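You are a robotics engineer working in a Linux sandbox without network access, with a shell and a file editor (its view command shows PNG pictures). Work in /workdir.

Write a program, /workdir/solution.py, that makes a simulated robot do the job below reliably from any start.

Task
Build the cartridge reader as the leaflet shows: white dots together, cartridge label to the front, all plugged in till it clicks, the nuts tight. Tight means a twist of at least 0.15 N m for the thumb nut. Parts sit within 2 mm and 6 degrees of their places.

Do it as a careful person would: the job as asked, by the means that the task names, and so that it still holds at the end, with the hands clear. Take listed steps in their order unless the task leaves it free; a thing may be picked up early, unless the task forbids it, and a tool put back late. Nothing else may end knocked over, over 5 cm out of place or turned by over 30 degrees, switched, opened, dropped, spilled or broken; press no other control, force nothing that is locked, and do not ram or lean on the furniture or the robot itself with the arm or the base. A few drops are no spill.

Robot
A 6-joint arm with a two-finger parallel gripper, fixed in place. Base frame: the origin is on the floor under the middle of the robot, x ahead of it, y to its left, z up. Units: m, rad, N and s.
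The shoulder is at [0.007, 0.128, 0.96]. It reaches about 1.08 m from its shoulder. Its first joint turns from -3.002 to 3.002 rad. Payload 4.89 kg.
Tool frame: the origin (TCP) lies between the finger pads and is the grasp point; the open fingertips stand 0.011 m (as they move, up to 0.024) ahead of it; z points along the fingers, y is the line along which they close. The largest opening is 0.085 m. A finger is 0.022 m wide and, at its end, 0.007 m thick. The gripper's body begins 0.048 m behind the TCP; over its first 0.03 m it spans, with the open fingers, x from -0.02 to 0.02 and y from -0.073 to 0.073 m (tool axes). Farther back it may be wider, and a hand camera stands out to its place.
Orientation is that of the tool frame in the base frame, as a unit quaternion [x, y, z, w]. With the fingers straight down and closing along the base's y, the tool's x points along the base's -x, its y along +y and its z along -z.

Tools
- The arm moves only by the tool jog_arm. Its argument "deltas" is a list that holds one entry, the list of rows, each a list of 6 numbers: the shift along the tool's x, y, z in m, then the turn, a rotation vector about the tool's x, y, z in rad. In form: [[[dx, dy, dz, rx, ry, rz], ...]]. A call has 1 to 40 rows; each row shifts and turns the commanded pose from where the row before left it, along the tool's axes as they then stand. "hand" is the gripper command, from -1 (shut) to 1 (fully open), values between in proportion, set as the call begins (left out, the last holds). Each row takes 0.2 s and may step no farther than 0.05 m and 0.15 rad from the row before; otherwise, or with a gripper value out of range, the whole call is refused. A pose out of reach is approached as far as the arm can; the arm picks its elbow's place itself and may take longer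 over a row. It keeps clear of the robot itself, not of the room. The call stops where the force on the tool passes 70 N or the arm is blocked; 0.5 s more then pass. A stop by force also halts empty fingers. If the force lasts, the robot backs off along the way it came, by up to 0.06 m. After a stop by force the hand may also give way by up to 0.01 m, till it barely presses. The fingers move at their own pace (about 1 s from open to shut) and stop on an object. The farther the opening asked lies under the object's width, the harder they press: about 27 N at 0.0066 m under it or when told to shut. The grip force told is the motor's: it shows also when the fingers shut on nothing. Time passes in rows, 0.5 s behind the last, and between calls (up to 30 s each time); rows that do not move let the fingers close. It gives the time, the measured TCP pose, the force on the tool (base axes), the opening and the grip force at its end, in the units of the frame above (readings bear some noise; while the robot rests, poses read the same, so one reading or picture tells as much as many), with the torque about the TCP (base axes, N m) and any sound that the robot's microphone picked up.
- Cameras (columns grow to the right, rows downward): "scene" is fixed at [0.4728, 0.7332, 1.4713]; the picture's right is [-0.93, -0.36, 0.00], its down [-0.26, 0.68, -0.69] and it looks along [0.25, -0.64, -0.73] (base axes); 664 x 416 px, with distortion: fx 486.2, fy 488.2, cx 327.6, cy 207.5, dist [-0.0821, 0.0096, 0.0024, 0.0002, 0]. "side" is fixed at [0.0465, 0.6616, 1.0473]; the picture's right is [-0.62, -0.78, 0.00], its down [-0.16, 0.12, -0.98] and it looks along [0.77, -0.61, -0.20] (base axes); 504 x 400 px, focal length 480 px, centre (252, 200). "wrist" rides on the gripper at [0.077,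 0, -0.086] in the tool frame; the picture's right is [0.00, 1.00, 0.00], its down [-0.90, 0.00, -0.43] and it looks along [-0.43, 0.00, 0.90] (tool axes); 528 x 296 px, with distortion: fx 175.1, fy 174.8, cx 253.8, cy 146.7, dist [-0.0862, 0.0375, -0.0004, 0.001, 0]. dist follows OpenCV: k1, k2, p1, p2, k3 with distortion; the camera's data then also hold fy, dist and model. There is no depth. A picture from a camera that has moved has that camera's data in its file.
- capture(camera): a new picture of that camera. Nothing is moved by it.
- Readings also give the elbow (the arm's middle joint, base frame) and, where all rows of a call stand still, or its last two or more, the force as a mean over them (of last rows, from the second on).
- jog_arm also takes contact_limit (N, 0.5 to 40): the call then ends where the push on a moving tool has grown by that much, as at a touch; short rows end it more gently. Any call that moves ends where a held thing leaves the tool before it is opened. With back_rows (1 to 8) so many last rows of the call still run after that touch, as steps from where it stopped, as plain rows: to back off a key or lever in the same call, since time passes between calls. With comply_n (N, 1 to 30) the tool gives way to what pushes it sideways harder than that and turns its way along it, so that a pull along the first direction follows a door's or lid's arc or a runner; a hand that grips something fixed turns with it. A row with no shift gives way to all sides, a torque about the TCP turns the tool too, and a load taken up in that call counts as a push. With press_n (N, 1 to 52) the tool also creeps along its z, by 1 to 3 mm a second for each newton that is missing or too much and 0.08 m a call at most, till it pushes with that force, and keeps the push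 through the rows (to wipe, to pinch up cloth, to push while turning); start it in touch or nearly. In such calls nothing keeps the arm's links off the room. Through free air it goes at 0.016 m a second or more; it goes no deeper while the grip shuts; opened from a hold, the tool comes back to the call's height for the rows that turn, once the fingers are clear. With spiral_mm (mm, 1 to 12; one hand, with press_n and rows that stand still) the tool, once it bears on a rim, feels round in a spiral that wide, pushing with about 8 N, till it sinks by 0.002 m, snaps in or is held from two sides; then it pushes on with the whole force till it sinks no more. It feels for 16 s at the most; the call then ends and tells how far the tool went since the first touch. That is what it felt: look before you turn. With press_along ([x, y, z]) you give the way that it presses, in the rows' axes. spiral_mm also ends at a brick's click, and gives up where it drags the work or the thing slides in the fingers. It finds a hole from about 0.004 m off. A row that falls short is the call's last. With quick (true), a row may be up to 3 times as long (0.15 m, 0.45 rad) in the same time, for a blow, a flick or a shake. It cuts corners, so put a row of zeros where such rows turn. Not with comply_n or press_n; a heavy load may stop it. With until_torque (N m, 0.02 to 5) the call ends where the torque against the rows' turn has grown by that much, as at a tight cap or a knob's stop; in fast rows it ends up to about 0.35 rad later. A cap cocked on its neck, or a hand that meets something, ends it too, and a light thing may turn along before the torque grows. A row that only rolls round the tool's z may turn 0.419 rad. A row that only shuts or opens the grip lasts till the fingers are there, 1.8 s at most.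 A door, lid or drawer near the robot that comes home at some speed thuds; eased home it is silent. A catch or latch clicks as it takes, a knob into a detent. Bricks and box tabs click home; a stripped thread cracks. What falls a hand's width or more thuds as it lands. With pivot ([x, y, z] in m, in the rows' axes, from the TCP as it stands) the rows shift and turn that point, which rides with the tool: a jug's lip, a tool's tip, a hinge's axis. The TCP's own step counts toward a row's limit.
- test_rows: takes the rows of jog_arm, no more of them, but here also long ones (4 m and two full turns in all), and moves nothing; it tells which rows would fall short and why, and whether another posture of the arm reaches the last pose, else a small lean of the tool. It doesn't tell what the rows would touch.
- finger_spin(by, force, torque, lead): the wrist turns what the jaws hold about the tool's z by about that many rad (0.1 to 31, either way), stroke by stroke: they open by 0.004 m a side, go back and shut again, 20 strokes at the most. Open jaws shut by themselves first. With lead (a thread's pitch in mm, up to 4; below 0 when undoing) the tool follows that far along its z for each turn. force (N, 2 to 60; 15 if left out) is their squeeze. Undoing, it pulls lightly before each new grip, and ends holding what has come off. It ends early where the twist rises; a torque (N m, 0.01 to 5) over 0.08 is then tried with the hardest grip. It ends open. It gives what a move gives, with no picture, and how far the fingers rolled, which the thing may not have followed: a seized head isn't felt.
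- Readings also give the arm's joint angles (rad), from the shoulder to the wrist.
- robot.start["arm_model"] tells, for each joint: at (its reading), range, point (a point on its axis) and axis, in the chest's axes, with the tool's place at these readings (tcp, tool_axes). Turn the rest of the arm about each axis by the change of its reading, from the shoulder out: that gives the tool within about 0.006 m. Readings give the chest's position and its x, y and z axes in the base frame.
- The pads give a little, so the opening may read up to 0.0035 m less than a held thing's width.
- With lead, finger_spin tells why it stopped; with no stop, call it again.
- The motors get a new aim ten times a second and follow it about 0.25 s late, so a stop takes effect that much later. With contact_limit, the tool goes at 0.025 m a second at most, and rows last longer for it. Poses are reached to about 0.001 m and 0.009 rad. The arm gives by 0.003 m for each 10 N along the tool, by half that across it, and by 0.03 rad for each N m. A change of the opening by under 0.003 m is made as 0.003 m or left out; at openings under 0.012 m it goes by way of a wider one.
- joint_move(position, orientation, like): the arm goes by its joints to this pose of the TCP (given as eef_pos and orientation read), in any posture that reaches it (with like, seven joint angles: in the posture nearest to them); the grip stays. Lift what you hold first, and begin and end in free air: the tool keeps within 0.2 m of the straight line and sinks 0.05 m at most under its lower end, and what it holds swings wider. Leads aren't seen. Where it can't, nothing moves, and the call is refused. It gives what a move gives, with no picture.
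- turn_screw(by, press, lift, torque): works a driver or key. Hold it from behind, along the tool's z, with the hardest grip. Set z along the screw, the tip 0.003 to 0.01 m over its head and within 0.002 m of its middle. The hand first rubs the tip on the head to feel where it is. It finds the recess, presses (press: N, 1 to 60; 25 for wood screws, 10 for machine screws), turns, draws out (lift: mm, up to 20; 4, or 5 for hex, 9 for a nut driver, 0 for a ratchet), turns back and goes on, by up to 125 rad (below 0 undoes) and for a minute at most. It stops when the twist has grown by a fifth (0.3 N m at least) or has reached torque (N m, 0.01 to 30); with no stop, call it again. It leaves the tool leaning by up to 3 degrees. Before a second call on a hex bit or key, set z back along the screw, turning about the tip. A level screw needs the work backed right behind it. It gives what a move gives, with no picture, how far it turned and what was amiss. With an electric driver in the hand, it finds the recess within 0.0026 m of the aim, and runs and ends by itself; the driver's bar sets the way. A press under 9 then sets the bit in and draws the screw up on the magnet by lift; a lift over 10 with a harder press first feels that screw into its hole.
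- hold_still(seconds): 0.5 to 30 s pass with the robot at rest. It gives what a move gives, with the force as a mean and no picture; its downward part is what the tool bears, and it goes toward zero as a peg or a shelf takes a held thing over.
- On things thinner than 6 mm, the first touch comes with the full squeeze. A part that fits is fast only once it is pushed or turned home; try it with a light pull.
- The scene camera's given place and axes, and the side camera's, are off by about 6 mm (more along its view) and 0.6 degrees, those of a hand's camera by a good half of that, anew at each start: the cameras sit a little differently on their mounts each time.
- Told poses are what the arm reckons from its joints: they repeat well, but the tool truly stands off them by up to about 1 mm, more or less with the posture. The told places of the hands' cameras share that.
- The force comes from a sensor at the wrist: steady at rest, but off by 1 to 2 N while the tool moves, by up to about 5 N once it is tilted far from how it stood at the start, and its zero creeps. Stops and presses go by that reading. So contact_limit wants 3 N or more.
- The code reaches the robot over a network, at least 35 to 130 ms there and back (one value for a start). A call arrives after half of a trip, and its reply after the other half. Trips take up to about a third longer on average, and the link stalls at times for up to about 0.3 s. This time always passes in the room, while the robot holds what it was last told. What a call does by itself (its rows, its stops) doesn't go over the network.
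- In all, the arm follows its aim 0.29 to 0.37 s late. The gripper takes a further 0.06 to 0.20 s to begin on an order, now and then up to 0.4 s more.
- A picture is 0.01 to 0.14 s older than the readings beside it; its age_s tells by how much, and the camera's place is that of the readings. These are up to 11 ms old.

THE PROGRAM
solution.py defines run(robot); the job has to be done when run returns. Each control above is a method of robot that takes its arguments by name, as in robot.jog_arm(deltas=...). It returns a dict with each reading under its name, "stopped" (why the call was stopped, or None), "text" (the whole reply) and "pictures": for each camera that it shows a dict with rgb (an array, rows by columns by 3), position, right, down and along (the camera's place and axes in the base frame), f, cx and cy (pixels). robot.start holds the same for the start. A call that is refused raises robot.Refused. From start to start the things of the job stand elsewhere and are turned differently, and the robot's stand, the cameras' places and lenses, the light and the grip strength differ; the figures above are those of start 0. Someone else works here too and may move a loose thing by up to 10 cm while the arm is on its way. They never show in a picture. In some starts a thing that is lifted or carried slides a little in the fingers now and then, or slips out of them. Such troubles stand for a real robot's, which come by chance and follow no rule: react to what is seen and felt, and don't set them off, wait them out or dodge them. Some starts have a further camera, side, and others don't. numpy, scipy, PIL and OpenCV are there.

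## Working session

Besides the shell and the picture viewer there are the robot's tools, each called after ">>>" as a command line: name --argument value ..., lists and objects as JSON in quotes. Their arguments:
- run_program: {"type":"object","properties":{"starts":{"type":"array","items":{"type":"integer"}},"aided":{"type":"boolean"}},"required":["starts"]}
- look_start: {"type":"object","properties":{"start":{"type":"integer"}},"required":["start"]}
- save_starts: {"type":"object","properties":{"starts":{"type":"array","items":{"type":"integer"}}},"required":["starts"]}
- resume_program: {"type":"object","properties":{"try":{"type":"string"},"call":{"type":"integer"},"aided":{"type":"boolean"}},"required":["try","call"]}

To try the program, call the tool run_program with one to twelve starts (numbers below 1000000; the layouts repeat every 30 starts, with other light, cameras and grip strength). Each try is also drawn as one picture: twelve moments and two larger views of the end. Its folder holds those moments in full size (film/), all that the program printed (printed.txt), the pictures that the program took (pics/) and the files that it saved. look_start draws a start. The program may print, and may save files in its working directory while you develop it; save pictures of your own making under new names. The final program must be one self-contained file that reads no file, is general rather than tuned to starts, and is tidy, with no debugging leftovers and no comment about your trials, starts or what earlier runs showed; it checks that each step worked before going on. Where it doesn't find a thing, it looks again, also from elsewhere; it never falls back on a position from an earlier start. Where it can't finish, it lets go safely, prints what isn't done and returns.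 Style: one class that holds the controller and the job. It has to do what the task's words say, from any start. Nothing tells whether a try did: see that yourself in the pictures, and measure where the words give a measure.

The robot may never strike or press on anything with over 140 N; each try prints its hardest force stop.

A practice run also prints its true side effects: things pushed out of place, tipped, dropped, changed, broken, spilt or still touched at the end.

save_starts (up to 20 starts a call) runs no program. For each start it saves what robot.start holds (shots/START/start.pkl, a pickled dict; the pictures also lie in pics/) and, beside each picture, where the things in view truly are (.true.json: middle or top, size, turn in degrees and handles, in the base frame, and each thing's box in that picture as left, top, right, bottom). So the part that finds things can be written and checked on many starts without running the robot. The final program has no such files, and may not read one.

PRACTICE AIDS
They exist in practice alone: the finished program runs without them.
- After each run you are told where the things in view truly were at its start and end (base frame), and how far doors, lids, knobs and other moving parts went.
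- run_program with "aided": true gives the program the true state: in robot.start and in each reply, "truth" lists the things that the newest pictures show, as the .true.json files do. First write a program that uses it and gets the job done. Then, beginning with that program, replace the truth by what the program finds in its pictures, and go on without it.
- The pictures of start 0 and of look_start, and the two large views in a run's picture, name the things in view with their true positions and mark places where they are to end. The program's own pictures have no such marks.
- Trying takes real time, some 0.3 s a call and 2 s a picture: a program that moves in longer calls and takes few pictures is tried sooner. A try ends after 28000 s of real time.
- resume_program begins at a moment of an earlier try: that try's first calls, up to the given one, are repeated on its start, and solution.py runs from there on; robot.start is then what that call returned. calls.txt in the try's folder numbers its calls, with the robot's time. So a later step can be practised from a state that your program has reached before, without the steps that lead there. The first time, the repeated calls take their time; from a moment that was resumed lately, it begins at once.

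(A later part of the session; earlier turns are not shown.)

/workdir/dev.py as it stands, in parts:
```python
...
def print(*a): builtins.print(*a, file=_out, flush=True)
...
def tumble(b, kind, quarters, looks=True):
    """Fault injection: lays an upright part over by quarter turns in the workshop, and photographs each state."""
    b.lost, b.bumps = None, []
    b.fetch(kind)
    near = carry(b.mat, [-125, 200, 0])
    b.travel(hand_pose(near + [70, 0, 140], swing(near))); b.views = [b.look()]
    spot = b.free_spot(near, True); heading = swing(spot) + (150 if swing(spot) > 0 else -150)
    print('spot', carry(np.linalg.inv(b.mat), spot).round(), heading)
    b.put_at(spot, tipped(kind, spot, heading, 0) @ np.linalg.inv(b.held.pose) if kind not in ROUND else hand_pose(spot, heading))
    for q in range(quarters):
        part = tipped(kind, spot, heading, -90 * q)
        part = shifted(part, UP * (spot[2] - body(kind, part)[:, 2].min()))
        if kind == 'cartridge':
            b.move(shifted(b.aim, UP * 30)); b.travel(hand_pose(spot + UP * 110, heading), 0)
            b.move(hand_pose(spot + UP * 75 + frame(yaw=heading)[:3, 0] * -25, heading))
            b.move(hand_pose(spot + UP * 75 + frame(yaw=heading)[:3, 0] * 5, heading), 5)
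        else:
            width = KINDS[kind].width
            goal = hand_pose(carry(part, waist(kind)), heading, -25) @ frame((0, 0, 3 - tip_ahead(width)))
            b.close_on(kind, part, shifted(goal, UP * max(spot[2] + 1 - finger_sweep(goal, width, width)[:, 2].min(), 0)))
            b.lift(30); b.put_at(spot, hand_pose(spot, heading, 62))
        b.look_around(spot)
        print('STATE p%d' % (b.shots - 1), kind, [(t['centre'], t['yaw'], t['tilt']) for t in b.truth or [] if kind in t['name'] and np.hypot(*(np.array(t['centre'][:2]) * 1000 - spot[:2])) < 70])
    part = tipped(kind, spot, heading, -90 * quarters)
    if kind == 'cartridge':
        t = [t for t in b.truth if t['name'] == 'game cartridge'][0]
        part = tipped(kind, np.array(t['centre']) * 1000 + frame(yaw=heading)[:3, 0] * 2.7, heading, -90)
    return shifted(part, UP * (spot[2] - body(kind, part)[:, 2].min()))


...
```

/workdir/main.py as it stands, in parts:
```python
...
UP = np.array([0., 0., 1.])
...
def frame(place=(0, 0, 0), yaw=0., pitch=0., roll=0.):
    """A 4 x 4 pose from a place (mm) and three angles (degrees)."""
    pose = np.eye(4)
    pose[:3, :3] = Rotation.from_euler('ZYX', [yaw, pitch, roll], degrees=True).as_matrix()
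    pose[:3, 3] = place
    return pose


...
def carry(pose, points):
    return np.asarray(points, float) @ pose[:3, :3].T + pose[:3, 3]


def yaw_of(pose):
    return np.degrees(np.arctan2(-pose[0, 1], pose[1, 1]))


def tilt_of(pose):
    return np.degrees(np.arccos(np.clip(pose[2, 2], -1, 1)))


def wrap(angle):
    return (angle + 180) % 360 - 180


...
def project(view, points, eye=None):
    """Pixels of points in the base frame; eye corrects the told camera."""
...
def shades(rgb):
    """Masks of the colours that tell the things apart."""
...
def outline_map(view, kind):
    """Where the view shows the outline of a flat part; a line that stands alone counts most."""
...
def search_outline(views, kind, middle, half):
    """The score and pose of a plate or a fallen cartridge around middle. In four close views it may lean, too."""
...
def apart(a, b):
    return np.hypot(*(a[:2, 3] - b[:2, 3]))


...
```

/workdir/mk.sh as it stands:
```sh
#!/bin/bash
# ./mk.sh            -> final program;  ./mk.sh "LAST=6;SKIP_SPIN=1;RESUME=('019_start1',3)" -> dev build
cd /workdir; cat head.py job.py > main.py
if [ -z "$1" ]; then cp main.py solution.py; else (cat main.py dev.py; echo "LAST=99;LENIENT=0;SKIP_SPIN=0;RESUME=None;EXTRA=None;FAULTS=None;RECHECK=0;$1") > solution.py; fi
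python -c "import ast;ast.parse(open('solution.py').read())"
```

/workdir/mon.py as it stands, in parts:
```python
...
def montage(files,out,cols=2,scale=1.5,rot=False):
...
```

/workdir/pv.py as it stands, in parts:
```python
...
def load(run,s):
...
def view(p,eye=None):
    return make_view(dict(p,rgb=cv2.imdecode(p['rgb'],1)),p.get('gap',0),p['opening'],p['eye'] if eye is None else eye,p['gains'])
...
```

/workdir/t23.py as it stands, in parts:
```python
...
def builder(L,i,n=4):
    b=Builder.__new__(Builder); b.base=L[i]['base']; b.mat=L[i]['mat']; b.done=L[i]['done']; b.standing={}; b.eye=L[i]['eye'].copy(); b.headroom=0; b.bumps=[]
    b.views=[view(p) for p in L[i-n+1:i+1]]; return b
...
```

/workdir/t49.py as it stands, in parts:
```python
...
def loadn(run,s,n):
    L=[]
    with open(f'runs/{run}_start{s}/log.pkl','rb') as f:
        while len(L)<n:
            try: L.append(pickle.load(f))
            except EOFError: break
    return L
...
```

```bash
cd /workdir; export OPENBLAS_NUM_THREADS=1; ./mk.sh; cat > t56.py <<'E'
import pickle,numpy as np,re
from main import *
for s in (83,85,93,94,95,96,97,98,99,100,101,102):
    out=[]
    with open(f'runs/038_start{s}/log.pkl','rb') as f:
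        while True:
            try: p=pickle.load(f)
            except EOFError: break
            if p['base'] is None or not p['truth']: continue
            c=carry(p['base'],[52,75,52])
            for t in p['truth']:
                if 'nut' in t['name'] and np.linalg.norm(np.array(t['centre'])*1000-c)<8:
                    k=(t['yaw'],t['centre'][2])
                    if not out or out[-1][1]!=k: out.append((round(p['time']),k))
    print(s,out)
    L=[l.strip() for l in open(f'runs/038_start{s}/out.txt') if 'finger {' in l]
    print('    ',[re.sub(r"'|fingers rolled: |strokes: |stopped: the twist at the wrist rose to the | asked for",'',l[l.rindex('['):]) for l in L])
E
python t56.py; grep -B3 -A8 -m1 RECHECK runs/038_start101/out.txt | cut -c1-260
```

```text
83 [(877, (-108.0, 0.796)), (919, (-109.0, 0.796)), (961, (-108.0, 0.796)), (1063, (-122.0, 0.796))]
     ['[17.977, 7]', '[15.708, 6]', '[4.171, 4, torque]', '[0.0, 2, torque]', '[0.0, 2, torque]', '[0.0, 2, torque]']
85 [(820, (21.0, 0.796)), (1010, (10.0, 0.796))]
     ['[17.977, 7]', '[15.708, 6]', '[4.224, 4, torque]', '[0.0, 2, torque]', '[0.0, 2, torque]', '[0.0, 2, torque]']
93 [(858, (-87.0, 0.796)), (984, (-86.0, 0.796)), (1042, (-97.0, 0.796))]
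     ['[17.802, 7]', '[15.708, 6]', '[4.66, 4, torque]', '[0.332, 2, torque]', '[0.0, 2, torque]', '[0.0, 2, torque]']
94 [(1100, (-99.0, 0.796)), (1280, (-118.0, 0.796))]
     ['[17.977, 7]', '[15.708, 6]', '[4.66, 4, torque]', '[0.0, 2, torque]', '[0.017, 2, torque]', '[0.017, 2, torque]']
95 [(827, (-106.0, 0.796)), (951, (-107.0, 0.796)), (1008, (-117.0, 0.796)), (1044, (-116.0, 0.796))]
     ['[17.977, 7]', '[15.708, 6]', '[4.119, 4, torque]', '[0.0, 2, torque]', '[0.017, 2, torque]', '[0.017, 2, torque]']
96 [(852, (-101.0, 0.796)), (892, (-100.0, 0.796)), (1034, (-118.0, 0.796))]
     ['[17.977, 7]', '[15.708, 6]', '[4.677, 4, torque]', '[0.0, 2, torque]', '[0.017, 2, torque]', '[0.0, 2, torque]']
97 [(880, (-97.0, 0.796)), (1060, (-114.0, 0.796))]
     ['[17.977, 7]', '[15.708, 6]', '[4.695, 4, torque]', '[0.0, 2, torque]', '[0.017, 2, torque]', '[0.017, 2, torque]']
98 [(844, (-93.0, 0.796)), (887, (-92.0, 0.796)), (1037, (-103.0, 0.796))]
     ['[17.977, 7]', '[15.708, 6]', '[4.625, 4, torque]', '[0.0, 2, torque]', '[0.0, 2, torque]', '[0.0, 2, torque]']
99 [(854, (-118.0, 0.796)), (978, (-117.0, 0.796)), (1035, (-127.0, 0.796))]
     ['[17.977, 7]', '[15.708, 6]', '[4.695, 4, torque]', '[0.017, 2, torque]', '[0.017, 2, torque]', '[0.017, 2, torque]']
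100 [(739, (-99.0, 0.796)), (931, (-113.0, 0.796))]
     ['[17.977, 7]', '[15.708, 6]', '[4.608, 4, torque]', '[0.0, 2, torque]', '[0.0, 2, torque]', '[0.0, 2, torque]']
101 [(804, (-93.0, 0.796)), (983, (-108.0, 0.796))]
     ['[17.977, 7]', '[15.708, 6]', '[5.009, 4, torque]', '[0.017, 2, torque]', '[0.663, 2, torque]', '[0.995, 1]']
102 [(745, (-129.0, 0.796)), (934, (-139.0, 0.796))]
     ['[17.977, 7]', '[15.708, 6]', '[4.59, 4, torque]', '[0.122, 2, torque]', '[0.0, 2, torque]', '[0.0, 2, torque]']
== step 15 after call 580 time 936 cpu 44
944 p171 gripped nut [736.8 213.  795.8] yaw -83.3 tilt 0.0 | err [-0.2  1.  -0.2] yaw 0 true tilt 0 20.8 20.0 [ 0.  0.  0. -0.  0.  0.]
    955 #584 finger {'by': 1, 'lead': 0.8, 'torque': 0.15} [737.1 212.2 817.2] [0.0, 0.0, 1.2] [0.0, 0.0, 0.02] w31.2 ['fingers rolled: 0.017', 'strokes: 2', 'stopped: the twist at the wrist rose to the torque asked for']
RECHECK 0.15 ['fingers rolled: 0.017', 'strokes: 2', 'stopped: the twist at the wrist rose to the torque asked for']
    969 #585 finger {'by': 1, 'lead': 0.8, 'torque': 0.2} [737.1 212.1 817.2] [-0.6, -0.5, 1.1] [0.06, -0.09, 0.02] w31.2 ['fingers rolled: 0.663', 'strokes: 2', 'stopped: the twist at the wrist rose to the torque asked for']
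RECHECK 0.2 ['fingers rolled: 0.663', 'strokes: 2', 'stopped: the twist at the wrist rose to the torque asked for']
    976 #586 finger {'by': 1, 'lead': 0.8, 'torque': 0.3} [737.1 212.1 817.1] [0.2, 0.2, 1.1] [-0.04, 0.0, 0.01] w30.7 ['fingers rolled: 0.995', 'strokes: 1']
RECHECK 0.3 ['fingers rolled: 0.995', 'strokes: 1']
989 p175 free knob [ 588.2 -122.1  751.2] yaw -0.0 tilt 2.5 | err [0.2 0.9 0.2] yaw 0 true tilt 0
989 p175 found knob [ 588.2 -122.2  751.1] yaw -0.0 tilt 0.0 | err [0.2 0.8 0.1] yaw 0 true tilt 0
1000 p175 gripped knob [ 588.2 -122.2  751.1] yaw -119.8 tilt 0.0 | err [0.2 0.8 0.1] yaw 0 true tilt 0 19.2 19.5 [ 0. -0.  0.  0. -0.  0.]
1000 p176 first knob [-0.   0.4] True
```

```bash
cd /workdir; export OPENBLAS_NUM_THREADS=1; cat > t57.py <<'E'
from t49 import *
ims=[]
for run,s,idx in (('038',94,(290,298,302)),('038',85,(217,257))):
  L=loadn(run,s,max(idx)+4)
  for i in idx:
    b=builder(L,i+3)
    t=[t for p in L[i:i+4] for t in p['truth'] if t['name']=='game cartridge'][0]; c=np.array(t['centre'])*1000
    sc,p=search_outline(b.views,'cartridge',np.r_[L[i]['tool'][:2,3],b.base[2,3]],(120,120))
    print(s,i,round(sc,2),(carry(p,UP*29)-c).round(1),tilt_of(p))
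    for v in b.views:
        px=project(v,c); cut=lambda im: cv2.resize(cv2.getRectSubPix(im,(110,110),tuple(map(float,px))),None,fx=1.6,fy=1.6)[::-1,::-1].copy()
        ims+=[cut(bgr(v.rgb)),cut(np.uint8(np.dstack([np.clip(outline_map(v,'cartridge')*80,0,255),v.shades['orange']*150,(1-v.free)*120])))]
montage(ims,'v/a.png',8,1)
E
python t57.py
```

```text
94 290 0.91 [0.1 0.6 1.5] 93.20752423904364
94 298 0.0 [ -2.1 -13.  -21.1] 12.405966894713703
94 302 0.0 [-12.5 -11.2 -20.4] 21.39034344539997
85 217 0.8 [ 0.7 -0.1 -1. ] 98.77244480923913
85 257 0.93 [0.7 0.6 0.5] 92.87713317927704
```

View /workdir/v/a.png

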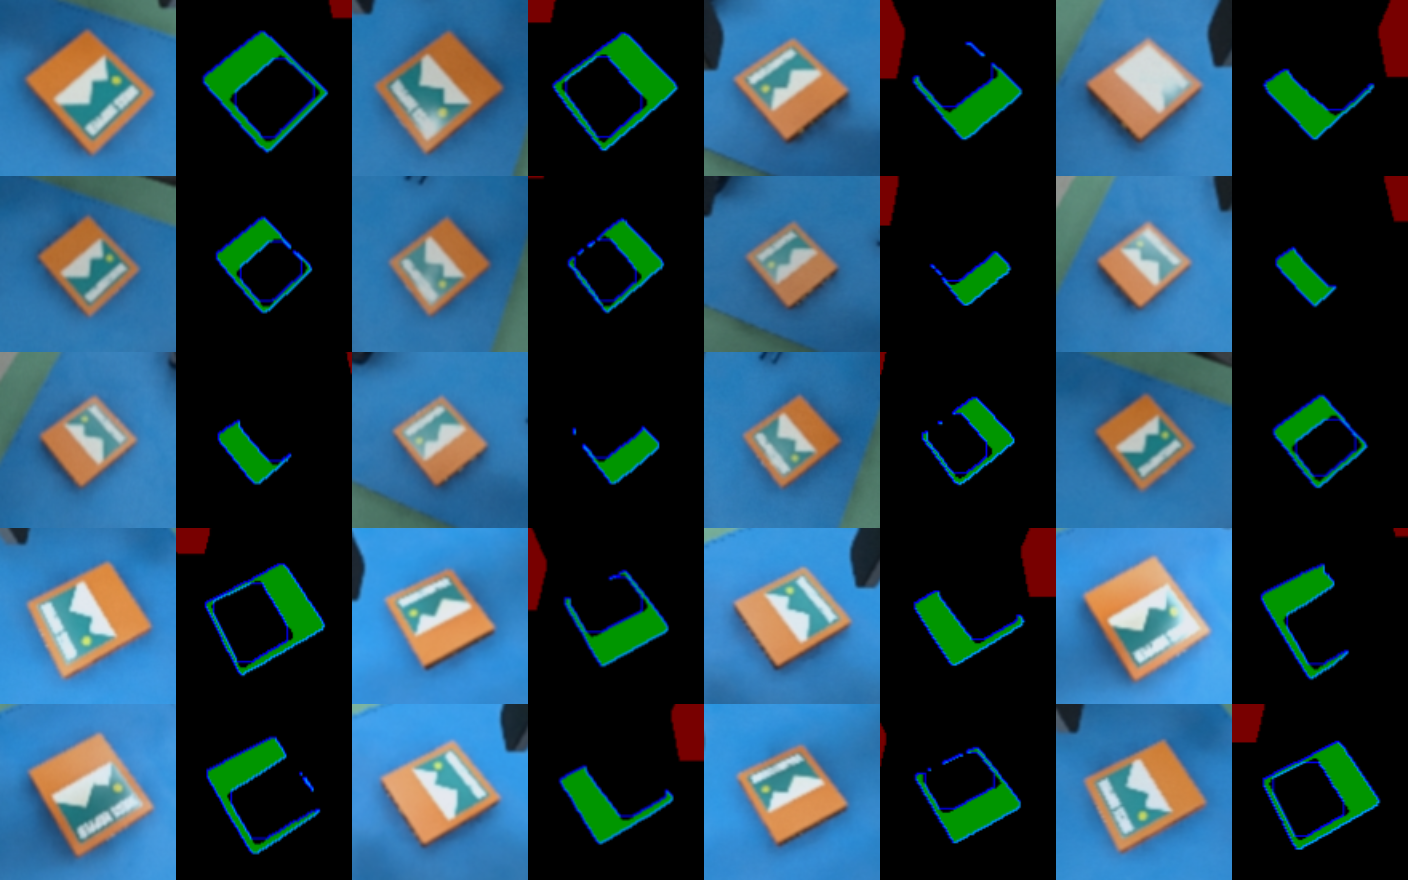

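```bash
cd /workdir; export OPENBLAS_NUM_THREADS=1; cat > t58.py <<'E'
from t49 import *
cases=[]
for s in (83,85,93,94,95,96,97,98,99,100,101,102):
    L=loadn('038',s,999); i=0; n=0
    while i<len(L)-3:
        q=L[i:i+4]
        if len(q[0]['done'])==15 and all(apart(p['tool'],q[0]['tool'])<3 and p['opening']>80 for p in q):
            T=[t for p in q for t in p['truth'] if t['name']=='game cartridge']
            if T and apart(frame(np.array(T[0]['centre'])*1000),q[0]['tool'])<90 and n<9:
                cases.append((s,i,q,T[0])); n+=1
            i+=4
        else: i+=1
pickle.dump(cases,open('cart.pkl','wb')); print(len(cases))
E
python t58.py; cat > t59.py <<'E'
from t49 import *
import main,sys
old=main.outline_map
def variant(th,k):
    def om(view,kind):
        r,g,b=cv2.split(cv2.GaussianBlur(view.rgb,(0,0),.6))
        solid=cv2.morphologyEx(np.float32(r-np.maximum(b,g)>th),cv2.MORPH_CLOSE,np.ones((k,k)))
        marks=cv2.morphologyEx(solid,cv2.MORPH_GRADIENT,np.ones((2,2)))
        return marks*view.free/(cv2.GaussianBlur(marks,(0,0),4)+.1)
    return om
for s,i,q,t in pickle.load(open('cart.pkl','rb')):
    c=np.array(t['centre'])*1000; lying=c[2]<760
    if not lying and i%3: continue
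    V=[view(p) for p in q]; row=[]
    for om in (old,variant(10,9)):
        main.outline_map=om
        sc,p=search_outline(V,'cartridge',np.r_[q[0]['tool'][:2,3],q[0]['base'][2,3]],(120,120))
        row.append('%.2f e%4.1f y%4.0f'%(sc,np.linalg.norm((carry(p,UP*29)-c)[:2]),wrap(4*(yaw_of(p)-t['yaw']))/4))
    print(s,i,'LYING' if lying else 'z%d t%d'%(c[2],t['tilt']),*row,sep=' | ',flush=True)
E
timeout 560 python t59.py
```

```text
107
83 | 201 | z773 t0 | 0.00 e 4.2 y  -2 | 0.00 e 1.8 y  -0
83 | 210 | z820 t0 | 0.00 e 3.7 y   0 | 0.00 e 5.2 y   0
83 | 223 | LYING | 1.13 e 0.6 y  -0 | 1.23 e 0.9 y  -1
83 | 228 | z773 t0 | 0.00 e 1.4 y   2 | 0.00 e 2.5 y  -2
85 | 191 | LYING | 1.18 e 0.7 y   1 | 1.26 e 1.1 y   0
85 | 195 | LYING | 1.09 e 1.0 y   0 | 1.25 e 0.8 y  -1
85 | 199 | LYING | 1.04 e 0.8 y  -0 | 1.25 e 1.0 y   0
85 | 204 | z773 t180 | 0.00 e 2.5 y  -2 | 0.00 e 4.0 y  -1
85 | 213 | LYING | 1.00 e 0.9 y   0 | 1.22 e 0.8 y  -0
85 | 217 | LYING | 0.80 e 0.7 y  -1 | 1.22 e 0.7 y  -0
85 | 221 | LYING | 0.98 e 0.5 y  -0 | 1.22 e 0.8 y  -0
93 | 207 | z773 t0 | 0.00 e 7.1 y   3 | 0.00 e 2.6 y   3
93 | 216 | z770 t90 | 0.00 e 4.0 y  20 | 0.00 e113.3 y  17
93 | 229 | LYING | 1.05 e 0.3 y   0 | 1.23 e 0.4 y  -0
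93 | 233 | LYING | 0.94 e 0.5 y   1 | 1.24 e 0.2 y   1
94 | 264 | z773 t0 | 0.00 e 1.4 y   2 | 0.00 e 1.7 y   2
94 | 273 | z770 t90 | 0.00 e 3.8 y -14 | 0.00 e 4.3 y -12
94 | 286 | LYING | 1.06 e 0.7 y   0 | 1.22 e 0.7 y   1
94 | 290 | LYING | 0.91 e 0.6 y   0 | 1.22 e 0.3 y   0
94 | 298 | LYING | 0.00 e13.2 y   2 | 1.21 e 0.3 y   0
94 | 302 | LYING | 0.00 e16.8 y   1 | 1.22 e 0.2 y  -0
94 | 306 | LYING | 0.00 e13.2 y   2 | 1.22 e 0.2 y  -0
95 | 213 | z770 t90 | 0.00 e 5.0 y  14 | 0.00 e 2.1 y   9
95 | 222 | LYING | 1.00 e 0.6 y  -0 | 1.23 e 1.1 y  -0
95 | 226 | LYING | 0.79 e 2.0 y  -2 | 1.21 e 1.2 y  -1
95 | 230 | LYING | 0.00 e19.5 y   1 | 1.24 e 0.9 y  -0
96 | 216 | z820 t0 | 0.00 e 2.3 y   1 | 0.00 e 6.4 y   2
96 | 221 | LYING | 1.12 e 1.4 y  -0 | 1.22 e 1.5 y   0
97 | 201 | z795 t90 | 1.21 e 0.3 y   0 | 0.89 e 1.7 y   1
97 | 213 | z795 t90 | 1.12 e 0.5 y   1 | 0.84 e 1.5 y   0
97 | 225 | z795 t90 | 1.22 e 0.2 y  -0 | 0.92 e 1.5 y   1
98 | 195 | z773 t0 | 0.00 e 5.8 y  -0 | 0.00 e 2.0 y  -3
98 | 204 | z820 t0 | 0.00 e 2.3 y   0 | 0.00 e 7.3 y   0
98 | 217 | LYING | 1.09 e 0.8 y   1 | 1.22 e 0.5 y   1
98 | 226 | LYING | 0.89 e 1.2 y   0 | 1.20 e 0.4 y  -0
99 | 196 | LYING | 1.14 e 0.9 y  -1 | 1.18 e 1.9 y   0
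99 | 200 | LYING | 1.17 e 0.9 y  -0 | 1.24 e 1.2 y  -0
99 | 228 | z773 t0 | 0.00 e 0.8 y   3 | 0.00 e 1.6 y   3
99 | 234 | z798 t0 | 0.00 e 2.0 y  -0 | 0.00 e72.1 y -41
100 | 189 | z770 t90 | 0.00 e 7.6 y -11 | 0.00 e 1.4 y  43
100 | 194 | LYING | 1.09 e 0.1 y  -0 | 1.25 e 0.2 y  -0
100 | 198 | LYING | 0.86 e 0.2 y  -1 | 1.22 e 0.7 y  -0
101 | 195 | z773 t0 | 0.00 e 3.7 y  -1 | 0.00 e 2.1 y   4
101 | 204 | z820 t0 | 0.00 e 3.5 y  -0 | 0.00 e 3.9 y  -1
101 | 217 | LYING | 1.08 e 0.3 y   0 | 1.22 e 0.5 y   1
101 | 222 | z773 t0 | 0.00 e 0.4 y   3 | 0.00 e 2.7 y  -1
102 | 177 | z773 t0 | 0.00 e 2.3 y   2 | 0.00 e 2.0 y   1
102 | 195 | z820 t0 | 0.00 e 0.7 y  -1 | 0.00 e55.7 y -20
102 | 207 | z820 t0 | 0.00 e 2.1 y  -0 | 0.00 e79.8 y  -3
102 | 212 | LYING | 1.08 e 0.7 y  -0 | 1.23 e 1.0 y  -1
```

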